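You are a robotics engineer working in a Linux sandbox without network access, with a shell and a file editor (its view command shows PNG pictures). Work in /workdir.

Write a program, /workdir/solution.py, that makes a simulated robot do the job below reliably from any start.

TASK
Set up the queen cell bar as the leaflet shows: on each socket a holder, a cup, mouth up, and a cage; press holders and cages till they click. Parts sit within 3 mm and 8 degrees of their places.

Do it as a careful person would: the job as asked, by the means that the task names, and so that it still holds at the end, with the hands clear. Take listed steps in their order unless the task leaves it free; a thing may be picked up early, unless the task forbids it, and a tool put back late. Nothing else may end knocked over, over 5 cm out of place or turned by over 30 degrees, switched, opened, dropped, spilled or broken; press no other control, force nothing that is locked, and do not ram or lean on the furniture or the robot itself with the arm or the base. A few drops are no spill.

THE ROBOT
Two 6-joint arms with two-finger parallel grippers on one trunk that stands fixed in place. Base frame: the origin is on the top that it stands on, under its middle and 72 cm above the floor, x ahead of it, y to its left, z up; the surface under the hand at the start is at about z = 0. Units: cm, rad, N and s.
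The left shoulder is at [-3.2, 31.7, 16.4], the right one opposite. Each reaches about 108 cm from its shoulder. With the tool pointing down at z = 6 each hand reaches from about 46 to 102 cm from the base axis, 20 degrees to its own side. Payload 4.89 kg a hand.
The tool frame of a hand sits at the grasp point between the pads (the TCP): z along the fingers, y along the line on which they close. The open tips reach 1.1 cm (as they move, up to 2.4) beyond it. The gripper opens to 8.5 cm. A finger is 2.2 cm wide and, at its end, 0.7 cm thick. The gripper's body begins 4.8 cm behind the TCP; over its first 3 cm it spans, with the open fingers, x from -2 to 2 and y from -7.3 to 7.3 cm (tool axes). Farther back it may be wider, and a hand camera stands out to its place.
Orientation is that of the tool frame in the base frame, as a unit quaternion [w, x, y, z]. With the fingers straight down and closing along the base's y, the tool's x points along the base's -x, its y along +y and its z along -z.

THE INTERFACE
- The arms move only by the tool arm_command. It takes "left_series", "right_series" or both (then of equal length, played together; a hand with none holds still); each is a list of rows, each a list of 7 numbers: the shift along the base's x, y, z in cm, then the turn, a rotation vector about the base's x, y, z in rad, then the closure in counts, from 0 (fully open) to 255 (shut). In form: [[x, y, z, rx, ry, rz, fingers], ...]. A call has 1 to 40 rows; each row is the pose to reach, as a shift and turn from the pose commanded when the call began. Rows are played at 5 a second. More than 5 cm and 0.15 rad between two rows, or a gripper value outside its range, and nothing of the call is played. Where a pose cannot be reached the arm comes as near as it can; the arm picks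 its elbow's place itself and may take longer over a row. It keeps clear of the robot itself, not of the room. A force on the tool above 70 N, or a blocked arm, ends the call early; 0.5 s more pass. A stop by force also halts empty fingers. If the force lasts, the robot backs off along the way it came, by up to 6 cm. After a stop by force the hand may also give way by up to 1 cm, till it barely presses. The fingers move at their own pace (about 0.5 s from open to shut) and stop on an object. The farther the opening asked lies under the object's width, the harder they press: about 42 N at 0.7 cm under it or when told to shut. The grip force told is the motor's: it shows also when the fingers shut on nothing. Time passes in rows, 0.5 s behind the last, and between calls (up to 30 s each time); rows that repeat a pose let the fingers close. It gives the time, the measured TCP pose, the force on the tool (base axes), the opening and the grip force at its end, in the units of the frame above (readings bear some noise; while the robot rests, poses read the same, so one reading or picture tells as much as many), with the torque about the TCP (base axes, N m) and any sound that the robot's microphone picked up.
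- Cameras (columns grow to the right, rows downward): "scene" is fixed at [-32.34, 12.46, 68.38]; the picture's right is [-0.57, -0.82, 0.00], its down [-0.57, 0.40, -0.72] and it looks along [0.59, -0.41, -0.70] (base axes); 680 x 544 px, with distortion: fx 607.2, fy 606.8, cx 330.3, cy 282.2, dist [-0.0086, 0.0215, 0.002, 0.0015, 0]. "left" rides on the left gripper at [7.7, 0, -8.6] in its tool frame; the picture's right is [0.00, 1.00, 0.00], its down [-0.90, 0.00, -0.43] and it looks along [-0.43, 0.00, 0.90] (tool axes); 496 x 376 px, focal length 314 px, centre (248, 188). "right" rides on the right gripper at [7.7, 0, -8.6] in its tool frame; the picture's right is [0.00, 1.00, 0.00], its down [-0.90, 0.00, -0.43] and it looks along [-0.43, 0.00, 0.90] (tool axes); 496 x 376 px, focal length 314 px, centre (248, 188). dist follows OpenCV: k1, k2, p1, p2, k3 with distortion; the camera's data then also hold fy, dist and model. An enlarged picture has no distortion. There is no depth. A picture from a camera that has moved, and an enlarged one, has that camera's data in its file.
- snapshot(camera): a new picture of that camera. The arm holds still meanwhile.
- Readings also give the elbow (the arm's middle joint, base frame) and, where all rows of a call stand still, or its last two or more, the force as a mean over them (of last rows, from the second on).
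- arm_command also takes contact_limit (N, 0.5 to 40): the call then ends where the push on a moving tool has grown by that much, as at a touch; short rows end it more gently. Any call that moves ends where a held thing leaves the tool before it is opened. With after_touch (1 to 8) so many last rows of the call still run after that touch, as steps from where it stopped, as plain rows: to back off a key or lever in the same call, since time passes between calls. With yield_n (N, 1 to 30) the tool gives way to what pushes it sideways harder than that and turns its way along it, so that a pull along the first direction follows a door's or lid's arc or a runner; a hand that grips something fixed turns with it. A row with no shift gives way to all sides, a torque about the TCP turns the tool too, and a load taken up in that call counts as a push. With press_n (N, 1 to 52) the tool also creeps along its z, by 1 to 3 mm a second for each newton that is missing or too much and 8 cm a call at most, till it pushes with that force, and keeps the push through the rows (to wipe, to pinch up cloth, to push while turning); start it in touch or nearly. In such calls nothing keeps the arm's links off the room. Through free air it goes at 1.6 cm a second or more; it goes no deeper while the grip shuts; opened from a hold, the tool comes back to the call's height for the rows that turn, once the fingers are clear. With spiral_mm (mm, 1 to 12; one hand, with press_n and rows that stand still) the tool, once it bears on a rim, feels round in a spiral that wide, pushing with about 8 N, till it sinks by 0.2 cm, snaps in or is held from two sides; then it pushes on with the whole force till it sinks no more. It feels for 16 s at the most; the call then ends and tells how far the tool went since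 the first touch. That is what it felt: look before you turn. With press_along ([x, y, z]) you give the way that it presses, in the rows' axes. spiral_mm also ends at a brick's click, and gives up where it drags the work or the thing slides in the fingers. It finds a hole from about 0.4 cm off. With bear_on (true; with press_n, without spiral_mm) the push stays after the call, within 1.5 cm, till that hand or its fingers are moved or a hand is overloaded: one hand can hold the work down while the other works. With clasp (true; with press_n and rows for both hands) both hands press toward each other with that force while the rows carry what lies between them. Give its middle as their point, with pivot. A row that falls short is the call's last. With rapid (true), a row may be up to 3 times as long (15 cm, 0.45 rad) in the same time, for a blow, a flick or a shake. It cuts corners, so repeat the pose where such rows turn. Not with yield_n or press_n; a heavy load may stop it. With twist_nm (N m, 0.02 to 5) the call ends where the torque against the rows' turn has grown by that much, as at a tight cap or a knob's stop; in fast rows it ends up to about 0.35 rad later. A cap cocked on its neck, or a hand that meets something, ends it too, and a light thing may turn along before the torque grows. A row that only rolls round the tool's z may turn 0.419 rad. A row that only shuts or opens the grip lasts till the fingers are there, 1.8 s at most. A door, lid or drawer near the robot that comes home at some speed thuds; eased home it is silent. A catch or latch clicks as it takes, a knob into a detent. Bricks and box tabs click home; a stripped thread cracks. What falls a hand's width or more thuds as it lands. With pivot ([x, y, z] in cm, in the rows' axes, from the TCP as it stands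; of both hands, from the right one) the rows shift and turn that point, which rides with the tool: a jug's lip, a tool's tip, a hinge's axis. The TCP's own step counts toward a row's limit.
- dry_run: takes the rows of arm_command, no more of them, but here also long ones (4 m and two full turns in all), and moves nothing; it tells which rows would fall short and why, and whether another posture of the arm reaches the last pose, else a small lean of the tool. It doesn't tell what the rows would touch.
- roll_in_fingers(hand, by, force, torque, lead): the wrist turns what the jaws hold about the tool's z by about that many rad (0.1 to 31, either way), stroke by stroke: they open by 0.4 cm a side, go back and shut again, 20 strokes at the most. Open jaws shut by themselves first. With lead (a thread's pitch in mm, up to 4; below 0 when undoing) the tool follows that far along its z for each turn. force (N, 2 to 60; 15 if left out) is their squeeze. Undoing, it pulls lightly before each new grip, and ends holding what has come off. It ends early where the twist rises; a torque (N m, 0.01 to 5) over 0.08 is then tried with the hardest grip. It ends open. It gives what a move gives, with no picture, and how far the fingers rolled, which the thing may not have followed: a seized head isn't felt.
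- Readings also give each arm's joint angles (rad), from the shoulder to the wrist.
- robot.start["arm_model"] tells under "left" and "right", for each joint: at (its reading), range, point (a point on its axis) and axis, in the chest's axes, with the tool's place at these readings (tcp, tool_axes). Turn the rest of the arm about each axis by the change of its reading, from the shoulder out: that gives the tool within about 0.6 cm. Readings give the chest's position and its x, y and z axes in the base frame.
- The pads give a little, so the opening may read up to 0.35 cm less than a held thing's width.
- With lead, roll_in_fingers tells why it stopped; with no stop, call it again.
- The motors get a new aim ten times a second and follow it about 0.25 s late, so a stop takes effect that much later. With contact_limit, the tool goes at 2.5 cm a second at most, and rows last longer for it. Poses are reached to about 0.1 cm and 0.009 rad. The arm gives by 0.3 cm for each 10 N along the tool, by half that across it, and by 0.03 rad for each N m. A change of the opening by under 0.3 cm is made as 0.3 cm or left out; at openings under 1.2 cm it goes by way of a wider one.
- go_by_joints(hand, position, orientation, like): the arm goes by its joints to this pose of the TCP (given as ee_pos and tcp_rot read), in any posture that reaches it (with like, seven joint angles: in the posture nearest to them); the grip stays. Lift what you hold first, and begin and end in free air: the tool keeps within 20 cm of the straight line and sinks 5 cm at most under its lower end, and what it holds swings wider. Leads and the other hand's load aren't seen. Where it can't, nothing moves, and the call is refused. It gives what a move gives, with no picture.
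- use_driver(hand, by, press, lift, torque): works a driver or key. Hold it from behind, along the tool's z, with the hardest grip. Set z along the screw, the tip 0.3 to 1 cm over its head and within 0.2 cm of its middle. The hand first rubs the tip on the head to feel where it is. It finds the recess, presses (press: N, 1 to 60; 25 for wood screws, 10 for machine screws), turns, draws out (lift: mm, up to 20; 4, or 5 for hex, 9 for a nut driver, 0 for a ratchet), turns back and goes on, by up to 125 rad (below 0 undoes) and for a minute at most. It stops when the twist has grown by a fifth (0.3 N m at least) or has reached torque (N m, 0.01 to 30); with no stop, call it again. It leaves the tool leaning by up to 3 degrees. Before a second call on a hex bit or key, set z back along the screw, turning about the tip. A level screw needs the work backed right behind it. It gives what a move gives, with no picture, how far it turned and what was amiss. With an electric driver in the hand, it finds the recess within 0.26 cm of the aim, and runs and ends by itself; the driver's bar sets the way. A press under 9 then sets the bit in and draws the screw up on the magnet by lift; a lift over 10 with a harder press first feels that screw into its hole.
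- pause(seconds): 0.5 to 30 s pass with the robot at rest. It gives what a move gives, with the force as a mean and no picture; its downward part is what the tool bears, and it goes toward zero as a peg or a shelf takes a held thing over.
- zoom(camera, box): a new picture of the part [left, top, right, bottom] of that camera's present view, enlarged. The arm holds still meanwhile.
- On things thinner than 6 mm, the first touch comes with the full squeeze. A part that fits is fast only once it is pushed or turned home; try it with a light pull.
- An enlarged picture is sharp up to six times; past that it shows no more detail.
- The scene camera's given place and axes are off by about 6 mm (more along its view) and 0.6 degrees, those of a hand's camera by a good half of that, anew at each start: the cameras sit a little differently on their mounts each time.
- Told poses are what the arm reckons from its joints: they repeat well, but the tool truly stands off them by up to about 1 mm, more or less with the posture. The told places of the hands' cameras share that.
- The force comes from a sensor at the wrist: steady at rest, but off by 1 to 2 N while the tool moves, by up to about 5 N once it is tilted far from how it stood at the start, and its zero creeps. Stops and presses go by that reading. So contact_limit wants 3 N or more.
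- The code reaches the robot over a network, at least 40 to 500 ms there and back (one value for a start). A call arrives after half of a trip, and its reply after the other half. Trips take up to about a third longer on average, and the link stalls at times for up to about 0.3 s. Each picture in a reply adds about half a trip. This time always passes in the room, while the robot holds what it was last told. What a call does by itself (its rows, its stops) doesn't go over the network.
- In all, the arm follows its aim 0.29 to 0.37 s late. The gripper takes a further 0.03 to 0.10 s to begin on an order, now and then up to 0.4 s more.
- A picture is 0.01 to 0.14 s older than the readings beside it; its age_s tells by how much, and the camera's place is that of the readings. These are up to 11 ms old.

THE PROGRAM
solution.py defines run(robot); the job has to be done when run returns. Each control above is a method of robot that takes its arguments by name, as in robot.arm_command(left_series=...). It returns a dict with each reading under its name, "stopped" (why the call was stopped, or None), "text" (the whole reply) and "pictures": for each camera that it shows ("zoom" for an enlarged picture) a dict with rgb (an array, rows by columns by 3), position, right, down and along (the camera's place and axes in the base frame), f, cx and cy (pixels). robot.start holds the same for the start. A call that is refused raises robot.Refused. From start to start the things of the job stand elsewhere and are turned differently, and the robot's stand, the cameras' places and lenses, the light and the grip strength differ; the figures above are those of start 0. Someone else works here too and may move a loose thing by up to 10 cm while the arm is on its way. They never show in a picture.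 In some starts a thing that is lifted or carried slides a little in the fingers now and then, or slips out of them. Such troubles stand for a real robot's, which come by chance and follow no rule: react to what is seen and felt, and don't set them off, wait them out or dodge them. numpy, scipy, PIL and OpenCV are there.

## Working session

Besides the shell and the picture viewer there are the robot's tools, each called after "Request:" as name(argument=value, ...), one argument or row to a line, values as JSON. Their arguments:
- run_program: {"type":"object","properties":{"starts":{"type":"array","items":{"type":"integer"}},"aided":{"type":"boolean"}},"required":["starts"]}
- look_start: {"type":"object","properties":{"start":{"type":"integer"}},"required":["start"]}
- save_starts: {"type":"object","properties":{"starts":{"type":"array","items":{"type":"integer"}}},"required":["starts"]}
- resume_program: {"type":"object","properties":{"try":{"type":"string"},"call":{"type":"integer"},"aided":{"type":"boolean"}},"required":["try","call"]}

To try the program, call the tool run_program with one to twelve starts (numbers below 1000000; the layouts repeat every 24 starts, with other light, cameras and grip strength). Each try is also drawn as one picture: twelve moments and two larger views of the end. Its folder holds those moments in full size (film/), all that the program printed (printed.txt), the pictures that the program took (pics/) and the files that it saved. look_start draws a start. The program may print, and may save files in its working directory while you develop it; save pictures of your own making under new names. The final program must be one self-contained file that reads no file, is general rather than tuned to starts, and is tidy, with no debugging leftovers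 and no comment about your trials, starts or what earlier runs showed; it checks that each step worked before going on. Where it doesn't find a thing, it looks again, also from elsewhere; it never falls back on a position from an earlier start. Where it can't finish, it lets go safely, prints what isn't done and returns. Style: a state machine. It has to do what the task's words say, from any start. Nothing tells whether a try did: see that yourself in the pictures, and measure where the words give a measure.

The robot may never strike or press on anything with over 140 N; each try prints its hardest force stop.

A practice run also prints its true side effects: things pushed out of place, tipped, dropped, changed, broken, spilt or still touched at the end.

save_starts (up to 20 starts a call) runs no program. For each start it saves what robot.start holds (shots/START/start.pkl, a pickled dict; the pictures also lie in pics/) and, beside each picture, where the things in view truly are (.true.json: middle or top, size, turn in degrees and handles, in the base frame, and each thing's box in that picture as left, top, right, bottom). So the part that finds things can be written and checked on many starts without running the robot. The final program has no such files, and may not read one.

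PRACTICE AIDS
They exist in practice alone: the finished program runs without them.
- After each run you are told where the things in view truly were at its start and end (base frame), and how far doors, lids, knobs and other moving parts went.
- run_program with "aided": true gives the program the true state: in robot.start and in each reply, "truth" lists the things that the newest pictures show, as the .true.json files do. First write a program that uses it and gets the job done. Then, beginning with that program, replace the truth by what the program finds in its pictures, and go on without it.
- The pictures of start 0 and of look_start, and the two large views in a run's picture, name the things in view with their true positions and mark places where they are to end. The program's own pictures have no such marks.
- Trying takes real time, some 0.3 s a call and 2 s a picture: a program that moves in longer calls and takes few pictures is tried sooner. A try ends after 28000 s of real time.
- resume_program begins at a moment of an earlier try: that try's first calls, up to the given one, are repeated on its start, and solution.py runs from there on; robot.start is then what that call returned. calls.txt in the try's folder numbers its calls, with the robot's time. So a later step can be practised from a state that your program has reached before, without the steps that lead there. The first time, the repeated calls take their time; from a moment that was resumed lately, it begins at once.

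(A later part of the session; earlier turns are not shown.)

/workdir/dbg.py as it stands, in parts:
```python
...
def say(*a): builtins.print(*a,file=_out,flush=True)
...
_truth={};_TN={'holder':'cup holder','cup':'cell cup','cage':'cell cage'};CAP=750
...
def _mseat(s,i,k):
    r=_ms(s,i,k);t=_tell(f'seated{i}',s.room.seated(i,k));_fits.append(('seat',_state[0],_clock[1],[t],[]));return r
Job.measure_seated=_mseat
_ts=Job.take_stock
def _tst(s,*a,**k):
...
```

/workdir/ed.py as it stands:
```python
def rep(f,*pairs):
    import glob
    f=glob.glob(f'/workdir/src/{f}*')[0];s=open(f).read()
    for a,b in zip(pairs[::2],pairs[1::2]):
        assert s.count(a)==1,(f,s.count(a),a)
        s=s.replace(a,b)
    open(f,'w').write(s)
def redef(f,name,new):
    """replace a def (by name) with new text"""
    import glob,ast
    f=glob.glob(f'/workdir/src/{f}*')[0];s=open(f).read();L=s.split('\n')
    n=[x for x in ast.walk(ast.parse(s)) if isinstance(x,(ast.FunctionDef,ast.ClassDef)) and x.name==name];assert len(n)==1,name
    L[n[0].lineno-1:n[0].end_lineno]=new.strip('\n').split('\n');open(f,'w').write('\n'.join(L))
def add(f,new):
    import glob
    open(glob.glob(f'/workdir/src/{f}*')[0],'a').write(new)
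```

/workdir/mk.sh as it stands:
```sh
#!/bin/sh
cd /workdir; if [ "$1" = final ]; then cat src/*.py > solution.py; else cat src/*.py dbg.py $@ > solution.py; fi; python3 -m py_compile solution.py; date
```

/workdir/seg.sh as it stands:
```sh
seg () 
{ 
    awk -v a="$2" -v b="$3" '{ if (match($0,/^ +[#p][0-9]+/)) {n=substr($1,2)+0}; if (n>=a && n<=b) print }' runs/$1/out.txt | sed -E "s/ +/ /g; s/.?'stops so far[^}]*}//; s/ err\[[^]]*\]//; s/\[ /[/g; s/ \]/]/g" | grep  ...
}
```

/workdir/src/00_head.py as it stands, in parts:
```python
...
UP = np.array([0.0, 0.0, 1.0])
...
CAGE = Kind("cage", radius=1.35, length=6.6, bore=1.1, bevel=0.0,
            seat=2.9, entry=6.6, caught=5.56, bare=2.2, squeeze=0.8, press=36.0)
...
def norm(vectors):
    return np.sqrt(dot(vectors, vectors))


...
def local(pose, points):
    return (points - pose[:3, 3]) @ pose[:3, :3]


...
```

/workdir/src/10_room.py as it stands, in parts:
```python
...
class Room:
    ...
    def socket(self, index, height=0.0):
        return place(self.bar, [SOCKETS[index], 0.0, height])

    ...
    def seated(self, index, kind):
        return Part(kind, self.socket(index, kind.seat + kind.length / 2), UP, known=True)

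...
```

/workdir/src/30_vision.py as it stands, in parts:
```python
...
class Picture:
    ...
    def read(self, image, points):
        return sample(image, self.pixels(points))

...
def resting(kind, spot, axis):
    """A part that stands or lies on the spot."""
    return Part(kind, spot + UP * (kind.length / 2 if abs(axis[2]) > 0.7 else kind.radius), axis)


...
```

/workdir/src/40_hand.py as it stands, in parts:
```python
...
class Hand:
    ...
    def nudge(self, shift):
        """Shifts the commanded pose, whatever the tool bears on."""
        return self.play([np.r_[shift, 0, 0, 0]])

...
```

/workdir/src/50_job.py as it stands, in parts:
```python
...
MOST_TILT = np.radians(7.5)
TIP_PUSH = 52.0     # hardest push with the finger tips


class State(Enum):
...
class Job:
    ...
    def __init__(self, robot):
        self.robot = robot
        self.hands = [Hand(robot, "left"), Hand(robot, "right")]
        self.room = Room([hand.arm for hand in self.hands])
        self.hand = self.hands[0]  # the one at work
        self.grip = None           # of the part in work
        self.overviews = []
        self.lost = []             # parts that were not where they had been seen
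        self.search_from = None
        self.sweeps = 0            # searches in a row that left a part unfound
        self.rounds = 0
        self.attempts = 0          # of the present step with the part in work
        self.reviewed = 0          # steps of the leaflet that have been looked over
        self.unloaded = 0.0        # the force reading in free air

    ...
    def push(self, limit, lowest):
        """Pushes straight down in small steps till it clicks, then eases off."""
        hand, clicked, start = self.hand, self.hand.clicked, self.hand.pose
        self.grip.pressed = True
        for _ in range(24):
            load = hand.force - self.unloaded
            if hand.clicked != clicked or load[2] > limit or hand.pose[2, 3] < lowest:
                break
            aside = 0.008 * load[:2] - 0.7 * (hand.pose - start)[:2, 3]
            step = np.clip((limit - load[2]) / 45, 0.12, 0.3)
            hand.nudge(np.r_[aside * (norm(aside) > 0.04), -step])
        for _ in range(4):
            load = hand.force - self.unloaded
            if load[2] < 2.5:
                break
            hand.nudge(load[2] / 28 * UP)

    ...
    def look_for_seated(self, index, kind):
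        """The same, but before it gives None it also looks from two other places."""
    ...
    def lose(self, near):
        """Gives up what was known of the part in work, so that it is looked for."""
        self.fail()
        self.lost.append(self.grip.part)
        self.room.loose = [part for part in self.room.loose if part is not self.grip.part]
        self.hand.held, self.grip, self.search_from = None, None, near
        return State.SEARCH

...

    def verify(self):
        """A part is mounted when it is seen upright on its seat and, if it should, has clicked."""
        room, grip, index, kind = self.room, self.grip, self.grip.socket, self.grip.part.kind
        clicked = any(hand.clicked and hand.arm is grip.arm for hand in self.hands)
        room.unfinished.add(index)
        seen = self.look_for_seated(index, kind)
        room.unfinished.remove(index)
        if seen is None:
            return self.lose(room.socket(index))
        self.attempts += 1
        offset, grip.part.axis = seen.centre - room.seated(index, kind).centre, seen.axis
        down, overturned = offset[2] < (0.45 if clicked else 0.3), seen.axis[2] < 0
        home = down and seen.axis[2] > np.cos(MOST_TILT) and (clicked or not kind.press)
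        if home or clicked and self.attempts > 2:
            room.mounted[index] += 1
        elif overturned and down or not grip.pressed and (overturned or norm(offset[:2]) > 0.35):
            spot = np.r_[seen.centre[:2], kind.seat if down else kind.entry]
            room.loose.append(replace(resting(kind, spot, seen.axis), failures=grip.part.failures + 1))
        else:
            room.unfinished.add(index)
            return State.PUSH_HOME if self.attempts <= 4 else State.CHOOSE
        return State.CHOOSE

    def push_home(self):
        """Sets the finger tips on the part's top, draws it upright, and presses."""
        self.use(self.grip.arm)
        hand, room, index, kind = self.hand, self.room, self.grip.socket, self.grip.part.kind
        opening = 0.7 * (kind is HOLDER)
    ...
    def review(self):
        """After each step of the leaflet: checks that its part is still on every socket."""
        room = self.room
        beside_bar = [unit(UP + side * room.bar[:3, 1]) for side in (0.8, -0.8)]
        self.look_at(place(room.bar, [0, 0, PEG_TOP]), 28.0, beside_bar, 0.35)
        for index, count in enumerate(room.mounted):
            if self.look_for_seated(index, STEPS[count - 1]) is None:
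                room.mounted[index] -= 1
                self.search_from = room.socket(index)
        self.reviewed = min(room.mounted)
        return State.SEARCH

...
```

```bash
cd /workdir && export OMP_NUM_THREADS=1 && . ./seg.sh; seg 021_start64 39 56 150; grep -B7 -A3 "above 70\|force on" runs/021_start64/out.txt | sed -E 's/ +/ /g' | cut -c1-200 | head -14;  seg 021_start63 83 89 150; seg 021_start64 223 230 150
```

```text
 #39 l n1 at[29.05 20. 3.03] F[-0.2 0.2 0.5] w1.79/28 low[29.06 20. -0.] 
 p40 fit_held holder [29.04 19.98 1.05] [-0. 0. 1.] found 0.71 d[-0.06 -0.05 0.08] 0.0deg
 TRUE ref holder d[0.01 -0.03 0.03] tilt 0 yaw -111.0
 #41 l n4 at[29.03 19.92 8.03] F[0.2 -0.3 -0.4] w1.79/28 low[29.02 19.92 5.] 
ALIGN t=54 #41 [0, 0, 0, 0] loose 11 
 #42 l n15 at[23.48 -5.86 8.54] F[0.4 -0.2 0.1] w1.44/19 low[23.5 -5.85 5.51] 
 p43 bar True [23.47 -14.98] -90.01
 #44 l n1 at[23.5 -5.97 8.52] F[0.1 -0.3 0.3] w1.44/19 low[23.52 -5.96 5.49] 
 p45 fit_held holder [23.61 -5.88 6.75] [-0. -0. 1.] found 0.24 d[0.16 0.05 0.16] 0.0deg
 TRUE held holder d[0.27 0.03 4.79] tilt 2 yaw -157.0
 #46 l n1 at[23.38 -6.03 8.54] F[0.3 0. -0.6] w1.44/19 low[23.37 -6.05 5.51] 
 p47 fit_held holder [22.47 -5.97 6.36] [0.01 0.01 1.] found 0.33 d[-0.86 0.06 -0.21] 0.0deg
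 TRUE held holder d[0.3 0.04 4.81] tilt 2 yaw -157.0
 #48 l n1 at[23.5 -5.95 8.53] F[0.4 -0.4 -0.1] w1.44/19 low[23.51 -5.94 5.5] 
 p49 fit_held holder [23.63 -5.88 6.72] [-0. -0. 1.] found 0.21 d[0.2 0.05 0.12] 0.0deg
 TRUE held holder d[0.29 0.03 4.78] tilt 2 yaw -157.0
PUT_DOWN t=62 #49 [0, 0, 0, 0] loose 11 
 #50 l n21 at[10.52 -13.87 8.15] F[0.6 0.1 -0.3] w1.44/19 low[10.51 -13.87 5.12] 
 #51 l n5 at[7.43 -14.97 8.] F[0.5 0.2 -0.5] w1.44/20 low[7.41 -14.96 4.97] 
LET_GO t=70 #51 [0, 0, 0, 0] loose 11 
 #52 l n15 at[7.46 -15.03 3.14] F[-0.2 0.2 0.6] w1.44/19 low[7.44 -15.02 0.11] 
 #53 l n1 at[7.46 -15.03 3.14] F[-0.2 0.2 0.3] w3.34/0 low[7.44 -15.02 0.11] 
 #54 l n4 at[7.45 -14.99 8.1] F[0.2 -0.2 -0.5] w3.34/0 
INSPECT t=76 #54 [0, 0, 0, 0] loose 12 
 #55 l n9 at[4.04 -18.5 15.52] F[1.3 0. 0.5] w8.51/0 
 p56 fit_resting holder [7.04 -14.26 1.] [0. 0. 1.] found 0.89 d[-0.37 0.7 0.] 0.0deg
 p56 with_ends_told [0. 0. 1.] True
APPROACH t=80 #56 [0, 0, 0, 0] loose 12 left holder[14.97 -9.45 1.] [0. 0. 1.] tilt 0 cost 0.8 sock 0 fails 0
PUSH_HOME t=120 #87 [0, 0, 0, 0] loose 11 
 #88 l n3 at[23.57 -6.04 10.6 ] err[ 0.04 0.01 -0.02] F[-0.2 -0.1 0.5] w0.72/0 
 #89 l n13 at[23.55 -6.03 8.7 ] err[-0.02 0.01 0.6 ] F[ 0.1 -0.1 1. ] w0.72/0 {'stopped': 'touch'}
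 #90 l n1 at[23.55 -6.04 8.69] err[ 0. -0.01 0.29] F[-0.9 1.7 8.2] w0.72/0 
 #91 l n1 at[23.57 -6.06 8.65] err[ 0.02 -0.02 0.26] F[-1.2 2.6 14.4] w0.72/1 
 #92 l n1 at[23.61 -6.03 8.58] err[ 0.06 -0.01 0.23] F[-2.2 2. 18.9] w0.72/0 
 #93 l n1 at[23.57 -6.04 8.5 ] err[ 0.02 -0.03 0.22] F[-0.9 3.1 24.6] w0.72/1 
 #94 l n1 at[23.53 -6. 8.14] err[-0.04 0.04 -0.06] F[0. 0. 2.4] w0.72/0 {'stopped': 'the force on the tool passed its limit at 70 N (the readings are from after the stop)', 'heard': 'snap'}
 #95 l n4 at[23.53 -6.06 13.15] err[ 0. -0.01 0.03] F[0.2 0.4 0. ] w3.31/0 
VERIFY t=132 #95 [0, 0, 0, 0] loose 11 
 p96 fit_seated holder [23.59 -6.04 4.9 ] [0. 0. 1.] found 0.99 d[0.06 0.01 0.2 ] 0.2deg
 p83 find_part holder none at [38.22 18.17 1.4]
 p84 find_part holder none at [39.36 27.48 1.4]
 p85 fit_resting holder [38.15 15.57 1.] [0. 0. 1.] found 1.12 d[-0.02 -0.01 0.] 0.0deg
 p85 with_ends_told [0. 0. 1.] True
PICK t=99 #85 [1, 0, 0, 0] loose 11 
 #86 l n11 at[38.13 15.57 3.04] F[-0.8 -0.2 0.5] w3.35/0 
 #87 l n1 at[38.12 15.57 3.03] F[-0.7 -0.2 0.3] w0.93/0 low[38.14 15.57 -0.01] 
 #88 l n1 at[38.12 15.57 3.03] F[-0.6 0. 0.1] w3.32/0 low[38.14 15.57 -0.01] 
 #89 l n4 at[38.17 15.57 8.03] F[-0.7 0. -0.9] w3.32/0 low[38.2 15.57 4.99] 
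SEARCH t=109 #89 [1, 0, 0, 0] loose 10 
 p223 find_part cage [26.93 -19.34 4.5] [0. 0. 1.] found -0.05
 p224 find_part cage [25.53 -10.81 2.55] [-0.72 0.69 0.] found 0.00
 p225 fit_resting cup [32.34 -13.01 0.8] [0. 0. 1.] found 1.10 d[-0.09 -0.02 0.] 0.0deg
 p225 with_ends_told [0. 0. 1.] True
PICK t=297 #225 [2, 1, 1, 1] loose 7 
 #226 l n11 at[32.34 -13.01 3.2] F[0.1 0. 0.1] w2.7/0 
 #227 l n1 at[32.35 -13. 3.21] F[-0.2 -0.1 -0.1] w0.95/0 low[32.33 -12.99 0.01] 
 #228 l n1 at[32.35 -13. 3.21] F[-0.3 -0.1 0.1] w2.62/0 low[32.33 -12.99 0.01] 
 #229 l n4 at[32.34 -13.02 8.12] F[-0.1 -0.2 0.1] w2.62/0 low[32.35 -13.02 4.92] 
SEARCH t=307 #229 [2, 1, 1, 1] loose 6 
 #230 l n10 at[27.18 -12.8 39.12] F[0.6 -0.3 1.8] w8.51/0 
```

```bash
cd /workdir && export OMP_NUM_THREADS=1 && python3 - <<'E'
from ed import *
redef('50','verify','''
    def verify(self):
        """A part is mounted when it is seen upright on its seat and, if it should, has clicked."""
        room, grip, index, kind = self.room, self.grip, self.grip.socket, self.grip.part.kind
        clicked = any(hand.clicked and hand.arm is grip.arm for hand in self.hands)
        room.unfinished.add(index)
        seen = self.look_for_seated(index, kind)
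        room.unfinished.remove(index)
        if seen is None and not clicked:
            return self.lose(room.socket(index))
        seen = seen or room.seated(index, kind)
        self.attempts += 1
        offset, grip.part.axis = seen.centre - room.seated(index, kind).centre, seen.axis
        down, overturned = offset[2] < (0.45 if clicked else 0.3), seen.axis[2] < 0 and not clicked
        upright = abs(seen.axis[2]) > np.cos(MOST_TILT) and not overturned
        # Whatever is fast on a socket would take the bar along, so it is never taken again.
        free = not grip.pressed or overturned and self.attempts > 2
        if down and upright and (clicked or not kind.press) or clicked and self.attempts > 2:
            room.mounted[index] += 1
        elif free and not clicked and (overturned or norm(offset[:2]) > 0.35):
            spot = np.r_[seen.centre[:2], kind.seat if down else kind.entry]
            room.loose.append(replace(resting(kind, spot, seen.axis), failures=grip.part.failures + 1))
        else:
            room.unfinished.add(index)
            return State.PUSH_HOME if self.attempts <= 4 else State.CHOOSE
        return State.CHOOSE
''')
rep('50','''        for _ in range(4):
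            load = hand.force - self.unloaded
            if load[2] < 2.5:
                break
            hand.nudge(load[2] / 28 * UP)''','''        for _ in range(5):
            load = hand.force - self.unloaded
            if load[2] < 2.5:
                break
            hand.nudge(max(load[2] * ARM_GIVE * (1 + hand.pose[2, 2] ** 2), 0.1) * UP)''',
'''TIP_PUSH = 52.0     # hardest push with the finger tips
''','''TIP_PUSH = 52.0     # hardest push with the finger tips
ARM_GIVE = 0.016    # cm for each N across the tool; along it, twice as much
''')
s=open('dbg.py').read()
s=s.replace("_fits.append(('seat',_state[0],_clock[1],[t],[]));return r","_fits.append(('seat',_state[0],_clock[1],[t],[]))\n    if k is CAGE: say('  TRUE cups',[(round(local(s.room.bar,np.array(t['centre']))[0]),t['centre'][2],t['tilt']) for t in _truth.get('last',[]) if t['name']=='cell cup'])\n    return r")
open('dbg.py','w').write(s)
E
cat ex/drop.py
```

```text
CAP=1000
_rng=np.random.default_rng();_drop={'n':{},'when':None}
_opk=Job.pick
def _pick(s):
    k=s.grip.part.kind.name;_drop['when']=None;_drop['hand']=s.hand
    if _drop['n'].get(k,0)<DROPS[k] and _rng.random()<.7 and not s.grip.part.failures and not (s.grip.part.lying and k!='cage') and s.grip.part.axis[2]>-.5:
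        _drop['when']=_rng.choice(['pick','align']);_drop['n'][k]=_drop['n'].get(k,0)+1
    return _opk(s)
Job.pick=_pick
DROPS={'holder':2,'cup':2,'cage':2}
def _arm_command(s,**k):
    if _clock[1]>CAP: raise _Stop()
    h=_drop.get('hand');key=next(x for x in k if x.endswith('series'));rows=k[key];fire=False
    if _drop['when']==_state[0] and h.held is not None and norm(np.array(rows[-1][:3]))>2:
        fire=True;_drop['when']=None;i=int(_rng.integers(1,max(len(rows)-4,4)))
        op=int((FULL_OPENING-h.held.span()-.45)*COUNTS_PER_CM);sh=rows[0][6]
        rows=rows+[rows[-1]]*6
        k[key]=rows[:i]+[r[:6]+[op] for r in rows[i:i+2]]+[rows[i+1][:6]+[op]]*2+[rows[i+1][:6]+[sh]]*2
    r=s.r.arm_command(**k)
    if 'truth' in r: _truth['last']=r['truth']
    if fire: r=dict(r);r['stopped']='DROP';say('DROP',np.array(r[key[:-7]+'_ee_pos']))
    return r
_Robot.arm_command=_arm_command
_se=Job.search
def _search(s):
    if s.sweeps and s.search_from is _drop.get('from'): return State.CHOOSE
    _drop['from']=s.search_from;r=_se(s);s.sweeps=3*bool(s.sweeps);return r
Job.search=_search
_sw=Job.sweep
Job.sweep=lambda s,spots,reach:_sw(s,spots,min(reach,30) if s.sweeps else reach)
```

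```bash
cd /workdir && export OMP_NUM_THREADS=1 && python3 - <<'E'
from ed import *
rep('50','''        self.reviewed = 0          # steps of the leaflet that have been looked over''','''        self.reviewed = 1          # steps of the leaflet that need no further look''',
'''        """After each step of the leaflet: checks that its part is still on every socket."""''','''        """After the cups and after the cages: checks that every socket still has its own."""''',
'''        self.reviewed = min(room.mounted)
''','''        self.reviewed = min(room.mounted)
''')
E
./mk.sh
```

```text
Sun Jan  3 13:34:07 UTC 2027
```

Request:
run_program(
  starts=[71,72,73,74,75,76,77,78,79,80,81,82],
  aided=true,
)

```text
start 71: the program ran to its end; ended at 1633 s after 751 calls; force stops 0; side effects: none; picture: runs/022_start71/film.png
truly, at the start (base frame, cm): cell cup middle [3.9, -17.2, 0.8], turned -137.0 degrees; cell cup middle [17.6, 8.8, 0.8], turned -153.0 degrees; cell cup middle [8.5, -20.0, 0.8], turned -114.0 degrees; cup holder middle [32.3, -15.7, 1.0], turned -5.0 degrees; cell cage middle [42.6, -28.1, 1.4], turned -44.0 degrees; cup holder middle [9.4, 0.7, 1.0], turned 8.0 degrees; cup holder middle [-2.1, 14.6, 1.0], turned -116.0 degrees; cup holder middle [-2.8, 8.1, 1.0], turned 112.0 degrees; cell cage middle [17.0, -33.2, 1.4], turned -71.0 degrees; cell bar leaflet middle [41.2, 4.7, 13.3], turned -47.0 degrees; small straw skep middle [81.7, -24.4, 8.2], turned -45.0 degrees; queen cell bar middle [20.2, -15.2, 4.2], turned -45.0 degrees
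truly, at the end (base frame, cm): cell cup middle [26.6, -21.6, 5.8], turned 133.0 degrees; cell cup middle [13.8, -8.9, 5.8], turned -17.0 degrees; cell cup middle [18.0, -13.1, 5.9], turned 109.0 degrees; cell cup middle [22.3, -17.4, 5.9], turned -129.0 degrees; cup holder middle [26.5, -21.6, 4.7], turned -105.0 degrees; cell cage middle [26.5, -21.6, 6.2], turned 45.0 degrees; cup holder middle [22.3, -17.4, 4.8], turned -18.0 degrees; cell cage middle [13.8, -8.9, 6.2], turned -135.0 degrees; cup holder middle [13.8, -8.9, 4.7], turned -146.0 degrees; cell cage middle [26.5, -46.3, 1.4], turned 124.0 degrees; cup holder middle [18.0, -13.2, 4.8], turned -128.0 degrees; cell cage middle [17.0, -33.2, 1.4], turned -71.0 degrees; queen cell bar middle [20.2, -15.3, 4.2], turned -45.0 degrees; cell bar leaflet middle [41.2, 4.7, 13.3], turned -47.0 degrees

start 72: the program ran to its end; ended at 595 s after 367 calls; force stops 0; side effects: none; picture: runs/022_start72/film.png
truly, at the start (base frame, cm): cell cup middle [15.1, -23.5, 0.8], turned 42.0 degrees; cell cup middle [37.2, -16.5, 0.8], turned 161.0 degrees; cell cup middle [24.2, -31.5, 0.8], turned -85.0 degrees; cell cup middle [28.4, -3.5, 0.8], turned -58.0 degrees; cup holder middle [32.4, -4.6, 1.0], turned -80.0 degrees; cell cage middle [55.2, -27.2, 1.4], turned 161.0 degrees; cup holder middle [30.6, 0.5, 1.0], turned -1.0 degrees; cell cage middle [52.3, -36.2, 1.4], turned 4.0 degrees; cup holder middle [17.6, -29.8, 1.0], turned 103.0 degrees; cell cage middle [47.4, -21.7, 1.4], turned 160.0 degrees; cell cage middle [46.0, -47.2, 1.4], turned -110.0 degrees; cell bar leaflet middle [52.3, -1.3, 13.3], turned -45.0 degrees; queen cell bar middle [27.2, -22.3, 4.2],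 turned -45.0 degrees
truly, at the end (base frame, cm): cell cup middle [33.6, -28.6, 5.8], turned 43.0 degrees; cell cup middle [25.1, -20.1, 5.8], turned -153.0 degrees; cell cup middle [20.8, -15.9, 5.8], turned -55.0 degrees; cell cup middle [29.3, -24.4, 5.8], turned -102.0 degrees; cup holder middle [29.4, -24.4, 4.7], turned -64.0 degrees; cell cage middle [25.1, -20.1, 6.2], turned 60.0 degrees; cup holder middle [25.1, -20.1, 4.7], turned -46.0 degrees; cell cage middle [20.9, -15.9, 6.2], turned 60.0 degrees; cup holder middle [20.9, -15.9, 4.7], turned 88.0 degrees; cell cage middle [33.6, -28.6, 6.2], turned 45.0 degrees; cup holder middle [33.6, -28.6, 4.7], turned -57.0 degrees; cell cage middle [29.3, -24.4, 6.2], turned 45.0 degrees

start 73: the program ran to its end; ended at 644 s after 408 calls; force stops 0; side effects: none; picture: runs/022_start73/film.png
truly, at the start (base frame, cm): cell cup middle [31.5, 24.7, 0.8], turned 156.0 degrees; cell cup middle [48.5, 10.5, 0.8], turned 177.0 degrees; cell cup middle [36.5, -6.6, 0.8], turned 45.0 degrees; cell cup middle [36.6, 1.1, 0.8], turned -71.0 degrees; cup holder middle [15.0, 15.7, 1.0], turned -162.0 degrees; cell cage middle [17.1, -49.6, 1.4], turned -92.0 degrees; cup holder middle [41.6, -17.7, 1.0], turned -60.0 degrees; cell cage middle [34.1, -43.7, 1.4], turned 157.0 degrees; cup holder middle [20.4, 20.0, 1.0], turned -14.0 degrees; cell cage middle [18.1, -30.6, 1.4], turned -20.0 degrees; cup holder middle [46.8, -3.6, 1.0], turned -174.0 degrees; cell cage middle [16.5, -5.0, 1.4], turned 113.0 degrees; cell bar leaflet middle [64.2, -17.5, 13.3], turned -93.0 degrees; small straw skep middle [65.5, -60.0, 8.2], turned -90.0 degrees; queen cell bar middle [28.5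, -10.0, 4.2], turned -90.0 degrees
truly, at the end (base frame, cm): cell cup middle [28.5, -18.9, 5.8], turned 140.0 degrees; cell cup middle [28.5, -12.9, 5.9], turned 147.0 degrees; cup holder middle [28.5, -13.0, 4.8], turned -177.0 degrees; cell cage middle [28.5, -7.0, 6.2], turned 170.0 degrees; cell cage middle [28.5, -13.0, 6.2], turned -169.0 degrees; cup holder middle [28.5, -19.0, 4.7], turned -166.0 degrees; cell cage middle [28.5, -1.0, 6.2], turned -180.0 degrees; cell cage middle [28.5, -19.0, 6.2], turned -4.0 degrees

start 74: the program ran to its end; ended at 531 s after 353 calls; force stops 0; side effects: none; picture: runs/022_start74/film.png
truly, at the start (base frame, cm): cell cup middle [18.9, 12.5, 0.8], turned -123.0 degrees; cell cup middle [19.6, 22.8, 0.8], turned -176.0 degrees; cell cup middle [49.1, 2.5, 0.8], turned -173.0 degrees; cell cup middle [29.4, 22.6, 0.8], turned 141.0 degrees; cup holder middle [22.2, 32.3, 1.0], turned 53.0 degrees; cell cage middle [12.7, -2.5, 1.4], turned 64.0 degrees; cup holder middle [36.2, 24.9, 1.0], turned -81.0 degrees; cell cage middle [20.4, -19.4, 1.4], turned -27.0 degrees; cup holder middle [36.8, -5.7, 1.0], turned 56.0 degrees; cell cage middle [43.8, -9.4, 1.4], turned 44.0 degrees; cup holder middle [13.3, 6.2, 1.0], turned -57.0 degrees; cell cage middle [36.0, -15.1, 1.4], turned -33.0 degrees; cell bar leaflet middle [64.5, 1.9, 13.3], turned -95.0 degrees; queen cell bar middle [28.5, 0.0, 4.2], turned -90.0 degrees
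truly, at the end (base frame, cm): cell cup middle [28.5, -9.0, 5.8], turned 80.0 degrees; cell cup middle [28.5, -3.0, 5.8], turned 125.0 degrees; cup holder middle [28.5, -9.0, 4.7], turned -82.0 degrees; cell cage middle [28.5, -3.0, 6.2], turned -180.0 degrees; cup holder middle [28.5, -3.0, 4.7], turned -126.0 degrees; cell cage middle [28.5, -9.0, 6.2], turned 0.0 degrees; cell cage middle [28.5, 9.0, 6.2], turned -180.0 degrees; cell cage middle [28.5, 3.0, 6.2], turned -179.0 degrees

start 75: the program ran to its end; ended at 620 s after 384 calls; force stops 1, the hardest at 70 N; side effects: none; picture: runs/022_start75/film.png
truly, at the start (base frame, cm): cell cup middle [13.2, 8.2, 0.8], turned 9.0 degrees; cell cup middle [32.9, -17.4, 0.8], turned -12.0 degrees; cell cup middle [25.1, -2.6, 0.8], turned 146.0 degrees; cell cup middle [15.2, -25.1, 0.8], turned 148.0 degrees; cup holder middle [0.0, -26.2, 1.0], turned 88.0 degrees; cell cage middle [49.9, -47.4, 1.4], turned -12.0 degrees; cup holder middle [0.3, -19.9, 1.0], turned 148.0 degrees; cell cage middle [37.3, -42.0, 1.4], turned 0.0 degrees; cup holder middle [6.5, -25.7, 1.0], turned 90.0 degrees; cell cage middle [56.7, -40.3, 1.4], turned 16.0 degrees; cup holder middle [22.8, -6.5, 1.0], turned -30.0 degrees; cell cage middle [20.9, -34.8, 1.4], turned 77.0 degrees; cell bar leaflet middle [40.6, 3.0, 13.3], turned -37.0 degrees; queen cell bar middle [27.2, -22.3, 4.2], turned -45.0 degrees
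truly, at the end (base frame, cm): cell cup middle [29.4, -24.4, 5.8], turned -12.0 degrees; cell cup middle [33.6, -28.6, 5.8], turned 117.0 degrees; cell cage middle [25.1, -20.2, 6.2], turned 45.0 degrees; cup holder middle [29.4, -24.4, 4.7], turned 149.0 degrees; cell cage middle [29.4, -24.4, 6.2], turned 46.0 degrees; cup holder middle [33.6, -28.6, 4.7], turned -180.0 degrees; cell cage middle [33.6, -28.6, 6.2], turned 58.0 degrees; cell cage middle [20.9, -15.9, 6.2], turned -150.0 degrees

start 76: the program ran to its end; ended at 770 s after 431 calls; force stops 1, the hardest at 70 N; side effects: none; picture: runs/022_start76/film.png
truly, at the start (base frame, cm): cell cup middle [42.0, -9.7, 0.8], turned 179.0 degrees; cell cup middle [33.0, -1.8, 0.8], turned -154.0 degrees; cell cup middle [26.2, 6.0, 0.8], turned -32.0 degrees; cell cup middle [26.6, -11.6, 0.8], turned 8.0 degrees; cup holder middle [36.6, -18.9, 1.0], turned -9.0 degrees; cell cage middle [45.7, -40.0, 1.4], turned 21.0 degrees; cup holder middle [17.2, -4.2, 1.0], turned 169.0 degrees; cell cage middle [37.1, -51.0, 1.4], turned 151.0 degrees; cup holder middle [11.3, -25.9, 1.0], turned -62.0 degrees; cell cage middle [41.4, -21.6, 1.4], turned -127.0 degrees; cup holder middle [-9.8, -11.4, 1.0], turned -54.0 degrees; cell cage middle [18.9, -31.3, 1.4], turned -149.0 degrees; cell bar leaflet middle [52.4, -0.9, 13.3], turned -42.0 degrees; queen cell bar middle [27.2, -22.3, 4.2], turned -45.0 degrees
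truly, at the end (base frame, cm): cell cup middle [29.3, -24.3, 5.8], turned 165.0 degrees; cell cup middle [33.6, -28.6, 5.8], turned 12.0 degrees; cell cup middle [20.9, -15.9, 5.8], turned 8.0 degrees; cup holder middle [20.8, -15.9, 4.7], turned 33.0 degrees; cell cage middle [29.3, -24.3, 6.2], turned 39.0 degrees; cup holder middle [29.3, -24.3, 4.7], turned 140.0 degrees; cell cage middle [25.1, -20.1, 6.2], turned 27.0 degrees; cup holder middle [25.1, -20.1, 4.7], turned -29.0 degrees; cell cage middle [20.8, -15.9, 6.2], turned 60.0 degrees; cup holder middle [33.6, -28.6, 4.7], turned -79.0 degrees; cell cage middle [33.6, -28.6, 6.2], turned -16.0 degrees

start 77: the program ran to its end; ended at 592 s after 387 calls; force stops 0; side effects: none; picture: runs/022_start77/film.png
truly, at the start (base frame, cm): cell cup middle [39.5, 45.0, 0.8], turned 159.0 degrees; cell cup middle [46.2, 11.1, 0.8], turned 86.0 degrees; cell cup middle [43.1, 17.7, 0.8], turned 113.0 degrees; cell cup middle [11.6, 16.1, 0.8], turned 26.0 degrees; cup holder middle [33.3, 33.2, 1.0], turned 41.0 degrees; cell cage middle [11.6, 2.3, 1.4], turned 79.0 degrees; cup holder middle [20.1, 12.5, 1.0], turned 97.0 degrees; cell cage middle [32.8, -23.6, 1.4], turned 3.0 degrees; cup holder middle [28.2, 35.0, 1.0], turned 120.0 degrees; cell cage middle [36.7, -9.8, 1.4], turned -19.0 degrees; cup holder middle [8.8, 31.3, 1.0], turned -125.0 degrees; cell cage middle [22.0, -19.4, 1.4], turned -15.0 degrees; cell bar leaflet middle [62.1, 13.2, 13.3], turned -79.0 degrees; queen cell bar middle [28.5, 5.0, 4.2], turned -90.0 degrees
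truly, at the end (base frame, cm): cell cup middle [28.4, -4.0, 5.8], turned 83.0 degrees; cell cup middle [28.4, 2.1, 5.8], turned 114.0 degrees; cell cage middle [28.5, 2.0, 6.2], turned 180.0 degrees; cell cage middle [28.5, 8.0, 6.2], turned -180.0 degrees; cup holder middle [28.4, 2.0, 4.7], turned -30.0 degrees; cell cage middle [28.5, -4.0, 6.2], turned -95.0 degrees; cup holder middle [28.4, -3.9, 4.7], turned 129.0 degrees; cell cage middle [28.5, 14.0, 6.2], turned -180.0 degrees

start 78: the program ran to its end; ended at 564 s after 366 calls; force stops 0; side effects: none; picture: runs/022_start78/film.png
truly, at the start (base frame, cm): cell cup middle [41.6, -2.6, 0.8], turned -78.0 degrees; cell cup middle [4.4, 10.0, 0.8], turned -72.0 degrees; cell cup middle [37.8, 15.5, 0.8], turned 104.0 degrees; cell cup middle [43.1, 13.4, 0.8], turned -15.0 degrees; cell cage middle [38.1, -15.0, 1.4], turned -115.0 degrees; cup holder middle [33.8, 30.1, 1.0], turned 33.0 degrees; cell cage middle [18.8, -11.6, 1.4], turned 132.0 degrees; cup holder middle [20.6, 16.2, 1.0], turned 139.0 degrees; cell cage middle [5.3, -12.1, 1.4], turned 148.0 degrees; cup holder middle [19.7, 10.7, 1.0], turned -146.0 degrees; cell cage middle [9.8, -25.7, 1.4], turned 46.0 degrees; cell bar leaflet middle [65.2, 7.0, 13.3], turned -94.0 degrees; queen cell bar middle [28.5, 5.0, 4.2], turned -90.0 degrees
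truly, at the end (base frame, cm): cell cup middle [28.5, -4.1, 5.8], turned -132.0 degrees; cell cup middle [28.5, 2.0, 5.8], turned -46.0 degrees; cup holder middle [28.5, -4.0, 4.7], turned 111.0 degrees; cell cage middle [28.5, 14.0, 6.2], turned -1.0 degrees; cup holder middle [28.5, 2.0, 4.7], turned -12.0 degrees; cell cage middle [28.5, 2.0, 6.2], turned 0.0 degrees; cell cage middle [28.5, -4.0, 6.2], turned 166.0 degrees; cell cage middle [28.5, 8.0, 6.2], turned -179.0 degrees

start 79: the program ran to its end; ended at 714 s after 354 calls; force stops 0; side effects: none; picture: runs/022_start79/film.png
truly, at the start (base frame, cm): cell cup middle [38.1, 7.5, 0.8], turned 178.0 degrees; cell cup middle [25.5, 35.9, 0.8], turned 158.0 degrees; cell cup middle [35.0, 29.3, 0.8], turned 16.0 degrees; cell cup middle [37.7, -9.2, 0.8], turned 93.0 degrees; cup holder middle [10.2, -1.8, 1.0], turned 30.0 degrees; cell cage middle [38.9, -16.1, 1.4], turned -39.0 degrees; cup holder middle [18.3, 15.0, 1.0], turned 94.0 degrees; cell cage middle [12.7, -9.5, 1.4], turned 28.0 degrees; cup holder middle [3.7, 14.8, 1.0], turned -44.0 degrees; cell cage middle [17.4, 7.1, 1.4], turned -60.0 degrees; cup holder middle [42.1, 20.1, 1.0], turned -59.0 degrees; cell cage middle [21.6, -22.3, 1.4], turned 40.0 degrees; cell bar leaflet middle [60.7, -3.9, 13.3], turned -100.0 degrees; queen cell bar middle [28.5, 0.0, 4.2], turned -90.0 degrees
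truly, at the end (base frame, cm): cell cup middle [28.4, -9.0, 5.8], turned 172.0 degrees; cell cup middle [28.4, -3.0, 5.8], turned -29.0 degrees; cup holder middle [28.5, -9.0, 4.7], turned 30.0 degrees; cell cage middle [28.5, -3.0, 6.2], turned 0.0 degrees; cell cage middle [28.5, 9.0, 6.2], turned -180.0 degrees; cup holder middle [28.5, -3.0, 4.7], turned -13.0 degrees; cell cage middle [28.5, 3.0, 6.2], turned -180.0 degrees; cell cage middle [28.5, -9.0, 6.2], turned -12.0 degrees

start 80: the program ran to its end; ended at 590 s after 357 calls; force stops 0; side effects: none; picture: runs/022_start80/film.png
truly, at the start (base frame, cm): cell cup middle [4.6, -6.6, 0.8], turned -143.0 degrees; cell cup middle [-2.4, -12.5, 0.8], turned 152.0 degrees; cell cup middle [30.4, -9.6, 0.8], turned -103.0 degrees; cell cup middle [7.4, -9.7, 0.8], turned -27.0 degrees; cup holder middle [37.3, -11.3, 1.0], turned -119.0 degrees; cell cage middle [24.4, -35.2, 1.4], turned 7.0 degrees; cup holder middle [17.9, 5.1, 1.0], turned -62.0 degrees; cup holder middle [1.3, -26.0, 1.0], turned 158.0 degrees; cell cage middle [11.4, -20.1, 1.4], turned -14.0 degrees; cup holder middle [34.6, -14.5, 1.0], turned 154.0 degrees; cell cage middle [60.3, -28.9, 1.4], turned -38.0 degrees; cell bar leaflet middle [50.3, 2.8, 13.3], turned -55.0 degrees; queen cell bar middle [27.2, -22.3, 4.2], turned -45.0 degrees
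truly, at the end (base frame, cm): cell cup middle [33.7, -28.6, 5.8], turned -36.0 degrees; cell cup middle [29.4, -24.4, 5.8], turned -148.0 degrees; cell cup middle [20.9, -15.9, 5.8], turned -74.0 degrees; cell cup middle [25.2, -20.1, 5.8], turned 49.0 degrees; cup holder middle [20.9, -15.9, 4.7], turned -119.0 degrees; cell cage middle [29.4, -24.4, 6.2], turned 45.0 degrees; cup holder middle [33.6, -28.6, 4.7], turned -46.0 degrees; cell cage middle [33.6, -28.6, 6.2], turned 56.0 degrees; cup holder middle [29.4, -24.4, 4.7], turned 143.0 degrees; cell cage middle [20.9, -15.9, 6.2], turned -149.0 degrees; cup holder middle [25.2, -20.2, 4.7], turned 140.0 degrees; cell cage middle [25.2, -20.2, 6.2], turned 31.0 degrees

start 81: the program ran to its end; ended at 782 s after 404 calls; force stops 0; side effects: none; picture: runs/022_start81/film.png
truly, at the start (base frame, cm): cell cup middle [9.0, -22.7, 0.8], turned -168.0 degrees; cell cup middle [23.8, -4.3, 0.8], turned 86.0 degrees; cell cup middle [7.7, -29.9, 0.8], turned -117.0 degrees; cell cup middle [7.0, -11.7, 0.8], turned 120.0 degrees; cup holder middle [15.4, -0.7, 1.0], turned -18.0 degrees; cell cage middle [38.4, -49.9, 1.4], turned -177.0 degrees; cup holder middle [38.8, -22.1, 1.0], turned 71.0 degrees; cell cage middle [18.7, -32.1, 1.4], turned 158.0 degrees; cup holder middle [10.5, -5.6, 1.0], turned 13.0 degrees; cell cage middle [38.2, -15.3, 1.4], turned 49.0 degrees; cup holder middle [11.7, 8.5, 1.0], turned -89.0 degrees; cell cage middle [28.8, -11.1, 1.4], turned 118.0 degrees; cell bar leaflet middle [55.3, -4.1, 13.3], turned -33.0 degrees; queen cell bar middle [27.2, -22.3, 4.2], turned -45.0 degrees
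truly, at the end (base frame, cm): cell cup middle [21.0, -15.9, 5.8], turned -139.0 degrees; cell cup middle [25.2, -20.1, 5.9], turned 86.0 degrees; cell cup middle [33.7, -28.6, 5.9], turned -148.0 degrees; cell cup middle [29.4, -24.4, 5.8], turned 105.0 degrees; cup holder middle [25.2, -20.2, 4.8], turned -2.0 degrees; cell cage middle [20.9, -15.9, 6.2], turned 48.0 degrees; cup holder middle [20.9, -15.9, 4.7], turned 26.0 degrees; cell cage middle [25.2, -20.2, 6.2], turned 48.0 degrees; cup holder middle [33.7, -28.6, 4.8], turned -31.0 degrees; cell cage middle [33.7, -28.6, 6.2], turned 30.0 degrees; cup holder middle [29.4, -24.4, 4.7], turned -58.0 degrees; cell cage middle [29.4, -24.4, 6.2], turned 37.0 degrees

start 82: the program ran to its end; ended at 645 s after 370 calls; force stops 0; side effects: none; picture: runs/022_start82/film.png
truly, at the start (base frame, cm): cell cup middle [32.4, 15.7, 0.8], turned -60.0 degrees; cell cup middle [10.1, 3.4, 0.8], turned -25.0 degrees; cell cup middle [17.6, -1.6, 0.8], turned -145.0 degrees; cell cup middle [15.4, 22.2, 0.8], turned 19.0 degrees; cup holder middle [3.1, 19.0, 1.0], turned 115.0 degrees; cell cage middle [29.7, -17.8, 1.4], turned -75.0 degrees; cup holder middle [25.2, 23.9, 1.0], turned 65.0 degrees; cell cage middle [39.1, -13.4, 1.4], turned 60.0 degrees; cell cage middle [22.8, -34.1, 1.4], turned -164.0 degrees; cup holder middle [30.2, 27.9, 1.0], turned 141.0 degrees; cell cage middle [33.1, -30.4, 1.4], turned -43.0 degrees; cell bar leaflet middle [61.1, -12.3, 13.3], turned -92.0 degrees; queen cell bar middle [23.5, 0.0, 4.2], turned -90.0 degrees
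truly, at the end (base frame, cm): cell cup middle [23.5, -9.0, 5.8], turned -39.0 degrees; cell cup middle [23.4, -3.0, 5.8], turned -145.0 degrees; cup holder middle [23.4, -3.0, 4.7], turned 40.0 degrees; cell cage middle [23.5, 3.0, 6.2], turned 0.0 degrees; cell cage middle [23.5, 9.0, 6.2], turned 180.0 degrees; cup holder middle [23.5, -9.0, 4.7], turned -54.0 degrees; cell cage middle [23.5, -9.0, 6.2], turned 11.0 degrees; cell cage middle [23.5, -3.0, 6.2], turned 0.0 degrees
```

```bash
cd /workdir && export OMP_NUM_THREADS=1 && python3 sm.py 022 | cut -c1-900; grep -h "interrupted\|given up" runs/022_start71/out.txt | cut -c1-100 | sort | uniq -c
```

```text
022_start71 S31 [H#42l(32,-16)pa$!S8?] H H [H#129l(29,-11)pairvS153] [H#311r(9,1)pD$!S<PHANTOM 341 holder [ 2>22??S<PHANTOM 365 holder [ 2>16?Sw146?] H~ HS5? H~ H c c c cRS??? G G [G#750l(27,-46)<CAPPED>]  real 1821 cpu 281 t1623 #750
022_start72 S30 H H H H c [c#197l(15,-23)pS5] c c cRS??? G G G GRSF ++++ real 890 cpu 95 t587 #366
022_start73 S26 H H H [H#137l(20,20)pa$!S5?] [H#153l(21,12)S?] H c c c cRS?? G G G~ G G~ GRSF ++++ real 933 cpu 97 t632 #405
022_start74 S21 H H H H c c c cRS???? G G G GRSF ++++ real 793 cpu 75 t518 #350
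022_start75 S28 [H#39l(6,-26)?] H H H H c c c cRS???? G G G G~ GRSF ++++ real 918 cpu 86 t612 #383
022_start76 S24 H H H H c c c [c#241l(33,-2)p!S5?] c~ cRS???? G G G~ G G~ GRSF ++++ real 1030 cpu 84 t763 #430
022_start77 S36 H H H H c c c cRS???? G G G GRSF ++++ real 868 cpu 93 t582 #385
022_start78 S25 H H H H c c c cRS??? G G G G~ GRSF ++++ real 834 cpu 85 t556 #365
022_start79 S28 H H H H c c c cRS???? G G G G~ GRSF ++++ real 966 cpu 85 t698 #351
022_start80 S27 H H H H c c c cRS?? G G G~ G G~ GRSF ++++ real 868 cpu 89 t582 #356
022_start81 S27 H H H H c c c cRS???? G G G~ G G~ GRSF ++++ real 1061 cpu 88 t773 #403
022_start82 S23 H H H H c c c cRS???? G G G G~ GRSF ++++ real 892 cpu 83 t632 #367
      1 A view was given up: there is no clear way
      1 ALIGN was interrupted: stopped in row 6 (left hand): the held thing left the tool; the commanded pos
      1 PUT_DOWN was interrupted: stopped in row 9 (right hand): the held thing left the tool; the commanded
```

```bash
cd /workdir && export OMP_NUM_THREADS=1 && . ./seg.sh; seg 022_start71 10 60 140 | grep -v "none at\|with_ends\|found 0.00"; seg 022_start71 129 160 140 | grep -v "none at\|with_ends\|found 0.00"; grep "missed" runs/022_start71/out.txt | sed -E 's/ +/ /g' | awk '{print $1,$5,$6,$7,$8}' | tr '\n' ';' | cut -c1-1500
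```

```text
 #10 l n9 at[33.22 -8.85 52.86] F[0.1 -0.5 -0.1] w8.5/0 
 leaflet [34.16 -2.01] [(array([80.24, -23.6]), 11.755003833770752, 20.74412441253662)]
SEARCH t=25 #11 [0, 0, 0, 0] loose 0 
 #12 l n7 at[24.03 -18.07 38.28] F[0.9 -0.8 -0.1] w8.5/0 
 p14 find_part cage [16.89 -33.38 1.35] [-0.33 0.94 0.] found 0.86
 p15 find_part cage [42.49 -28.29 1.35] [-0.72 0.69 0.] found 0.81
 p16 find_part cup [3.82 -17.38 0.8] [0. 0. 1.] found 1.12
 p17 find_part cup [8.43 -20.2 0.8] [0. 0. 1.] found 1.12
 p18 find_part cup [17.55 8.57 0.8] [0. 0. 1.] found 1.12
 p19 find_part cup [22.45 -3.51 0.8] [0. 0. 1.] found 1.12
 p23 find_part holder [9.38 0.55 1.] [0. 0. 1.] found 1.12
 p24 find_part holder [32.27 -15.85 1.] [0. 0. 1.] found 1.10
 #27 l n8 at[5.44 -1.3 38.23] F[2.1 -0.8 0.8] w8.5/0 
 p31 find_part holder [-2.92 7.99 1.] [0. 0. 1.] found 1.10
 p32 find_part holder [-2.22 14.46 1.] [0. 0. 1.] found 1.08
 #33 l n5 at[-0.93 -11.94 38.26] F[1.8 -0.2 0.8] w8.5/0 
 #39 l n24 at[27.21 -30.81 37.91] F[0. 0.2 1.] w8.5/0 
 p41 find_part cage [39.3 -43.21 1.35] [-0.82 0.57 0.] found 0.92
 p42 find_part cage [26.31 -46.36 1.35] [-0.56 0.83 0.] found 0.94
APPROACH t=78 #42 [0, 0, 0, 0] loose 12 left holder[32.27 -15.85 1.] [0. 0. 1.] tilt 0 cost 1.0 sock 0 fails 0
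 #43 l n10 at[32.34 -15.85 8.04] F[0.3 -0.1 0.1] w3.31/0 
 p46 fit_resting holder [32.29 -15.71 1.] [0. 0. 1.] found 1.12 d[0.02 0.15 0.] 0.0deg
PICK t=94 #46 [0, 0, 0, 0] loose 12 
 #47 l n10 at[32.31 -15.79 3.07] F[0. -0.5 1.] w3.31/0 
 #48 l n1 at[32.31 -15.78 3.02] F[-0.7 -0.1 1.2] w1.79/32 low[32.35 -15.73 -0.05] 
 p49 fit_held holder [32.36 -15.68 1.04] [-0. 0. 1.] found 0.85 d[0.03 0.04 0.1] 0.0deg
 TRUE ref holder d[-0.03 0.02 0.06] tilt 0 yaw -5.0
 #50 l n4 at[32.28 -15.71 8.01] F[0. -0.4 0.8] w1.79/32 low[32.3 -15.65 4.94] 
ALIGN t=105 #50 [0, 0, 0, 0] loose 11 
 #51 l n12 at[26.97 -14.61 11.16] F[1.2 0.7 1.] w0.94/0 low[27.01 -14.57 8.09] {'stopped': 'the held thing left the tool'}
ALIGN was interrupted: stopped in row 6 (left hand): the held thing left the tool; the commanded pose is now the measured one
RECOVER t=107 #51 [0, 0, 0, 0] loose 11 
 #52 l n1 at[26.95 -14.61 11.16] F[1.2 0.7 1.6] w3.31/0 low[26.98 -14.56 8.09] 
SEARCH t=109 #52 [0, 0, 0, 0] loose 11 
 #53 l n9 at[22.27 -15.6 38.21] F[0.8 -0.1 1.3] w8.5/0 
 p56 find_part holder [29. -10.87 0.9] [-0.53 0.85 0.] found 0.98
INSPECT t=112 #60 [0, 0, 0, 0] loose 12 
 p129 fit_seated holder [17.96 -13.15 4.93] [-0.01 -0. 1.] found 1.00 d[-0.01 -0.05 0.23] 0.3deg
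 TRUE seated1 holder d[0.02 -0. 0.1] tilt 0 yaw -128.0
APPROACH t=265 #129 [1, 1, 0, 0] loose 10 left holder[29.15 -10.96 0.9] [0.52 -0.85 -0.] tilt 51 cost 7.6 sock 2 fails 0
 #130 l n19 at[29.8 -12.1 7.64] F[2.7 -3.1 -0.4] w3.31/0 
 p134 fit_resting holder [29.12 -10.95 0.9] [0.52 -0.85 0.] found 0.87 d[-0.03 0.01 0.] 0.1deg
PICK t=272 #134 [1, 1, 0, 0] loose 10 
 #135 l n11 at[29.87 -12.03 2.56] F[2.7 -2.9 0.1] w3.31/0 
 #136 l n1 at[29.87 -12.02 2.58] F[2.6 -3.6 0.6] w1.76/40 low[28.66 -10.05 0.92] 
 p137 fit_held holder [29.14 -10.92 0.94] [0.52 -0.85 0.] found 0.72 d[0.03 0.01 0.02] 0.0deg
 TRUE ref holder d[0.09 0.03 -0.02] tilt 90 yaw -149.0
 #138 l n4 at[29.85 -12.04 7.55] F[2.6 -3.8 -1.] w1.76/39 low[28.65 -10.06 5.89] 
ALIGN t=287 #138 [1, 1, 0, 0] loose 9 
 #139 l n21 at[21.09 -18.53 7.82] F[1.8 -1.2 1.7] w1.76/39 low[22.27 -17.36 5.51] 
 p140 bar True [20.08 -15.23] -44.98
 #141 l n1 at[21.01 -18.49 7.83] F[2.4 -1.2 1.6] w1.76/39 low[22.19 -17.32 5.52] 
 p142 fit_held holder [22.2 -17.29 6.48] [-0. -0. 1.] found 0.69 d[0.03 0.02 -0.01] 0.0deg
 TRUE held holder d[-0.01 0.02 0.02] tilt 0 yaw -101.0
INSERT t=294 #142 [1, 1, 0, 0] loose 9 
 #143 l n9 at[21. -18.52 6.7] F[1.5 -1.2 2.6] w1.76/40 low[22.18 -17.35 4.39] {'stopped': 'touch'}
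 #144 l n1 at[21. -18.53 6.67] F[1.5 -0.9 7.3] w1.76/40 low[22.19 -17.36 4.36] 
 #145 l n1 at[21.02 -18.56 6.62] F[1.6 -0.2 8.2] w1.76/40 low[22.21 -17.38 4.32] 
 #146 l n1 at[21. -18.56 6.61] F[3.8 -0.9 10.1] w1.76/40 low[22.19 -17.39 4.3] 
 #147 l n1 at[20.99 -18.56 6.58] F[3.8 -1. 12.1] w1.76/40 low[22.18 -17.38 4.27] 
 #148 l n1 at[21. -18.56 6.59] F[0.7 -2.3 7.5] w1.76/39 low[22.17 -17.39 4.28] 
 #149 l n1 at[21.01 -18.56 6.59] F[2.1 -1.6 2.7] w1.76/40 low[22.18 -17.39 4.27] 
RELEASE t=307 #149 [1, 1, 0, 0] loose 9 
 #150 l n1 at[21. -18.56 6.58] F[1.8 -1.3 2.4] w2.77/0 
 #151 l n5 at[20.95 -18.45 12.59] F[2.1 -1.1 1.4] w2.77/0 
VERIFY t=311 #151 [1, 1, 0, 0] loose 9 
 p152 fit_seated holder [22.2 -17.75 4.82] [-0. 0. 1.] found 0.28 d[0. -0.4 0.12] 0.2deg
 TRUE seated2 holder d[1.1 0.35 0.3] tilt 63 yaw -89.0
 #153 l n6 at[16.7 -21.19 20.76] F[0.5 -0.2 0.6] w8.5/0 
 p154 bar True [20.1 -15.25] -45.07
 p155 fit_seated holder [22.23 -17.5 4.18] [0.01 0.02 1.] found 0.45 d[0.01 -0.12 -0.52] 1.3deg
 TRUE seated2 holder d[1.38 0.38 0.] tilt 79 yaw -83.0
 #156 l n5 at[22.25 -18.01 15.38] F[-0.7 -0.8 0.9] w8.5/0 
 p157 bar True [20.1 -15.22] -45.14
 p158 fit_seated holder [22.49 -17.8 5.63] [-0. 0.01 1.] found 0.41 d[0.28 -0.46 0.93] 0.6deg
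 TRUE seated2 holder d[1.39 0.35 0.] tilt 79 yaw -83.0
SEARCH t=320 #158 [1, 1, 0, 0] loose 9 
 #159 l n8 at[23.56 -11.25 38.25] F[-1.6 -0.4 -0.4] w8.5/0 
 p160 missed cup holder [23.6, -17.0, 4.7] 79 [3.73 1.23 4.7] {}
p160 [23.6, -17.0, 4.7] 79;p169 [23.6, -17.0, 4.7] 79;p175 [23.6, -17.0, 4.7] 79;p184 [23.6, -17.0, 4.7] 79;p187 [23.6, -17.0, 4.7] 79;p192 [23.6, -17.0, 4.7] 79;p197 [23.6, -17.0, 4.7] 79;p201 [23.6, -17.0, 4.7] 79;p206 [23.6, -17.0, 4.7] 79;p210 [23.6, -17.0, 4.7] 79;p212 [23.6, -17.0, 4.7] 79;p217 [23.6, -17.0, 4.7] 79;p221 [23.6, -17.0, 4.7] 79;p230 [23.6, -17.0, 4.7] 79;p236 [23.6, -17.0, 4.7] 79;p239 [23.6, -17.0, 4.7] 79;p246 [23.6, -17.0, 4.7] 79;p329 [23.6, -17.0, 4.7] 79;p333 [23.6, -17.0, 4.7] 79;p336 [23.6, -17.0, 4.7] 79;p340 [23.6, -17.0, 4.7] 79;p352 [23.6, -17.0, 4.7] 79;p361 [23.6, -17.0, 4.7] 79;p370 [23.6, -17.0, 4.7] 79;p375 [23.6, -17.0, 4.7] 79;p381 [23.6, -17.0, 4.7] 79;p388 [23.6, -17.0, 4.7] 79;p391 [23.6, -17.0, 4.7] 79;p396 [23.6, -17.0, 4.7] 79;p399 [23.6, -17.0, 4.7] 79;p404 [23.6, -17.0, 4.7] 79;p411 [23.6, -17.0, 4.7] 79;p414 [23.6, -17.0, 4.7] 79;p417 [23.6, -17.0, 4.7] 79;p422 [23.6, -17.0, 4.7] 79;p425 [23.6, -17.0, 4.7] 79;p432 [23.6, -17.0, 4.7] 79;p434 [23.6, -17.0, 4.7] 79;
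```

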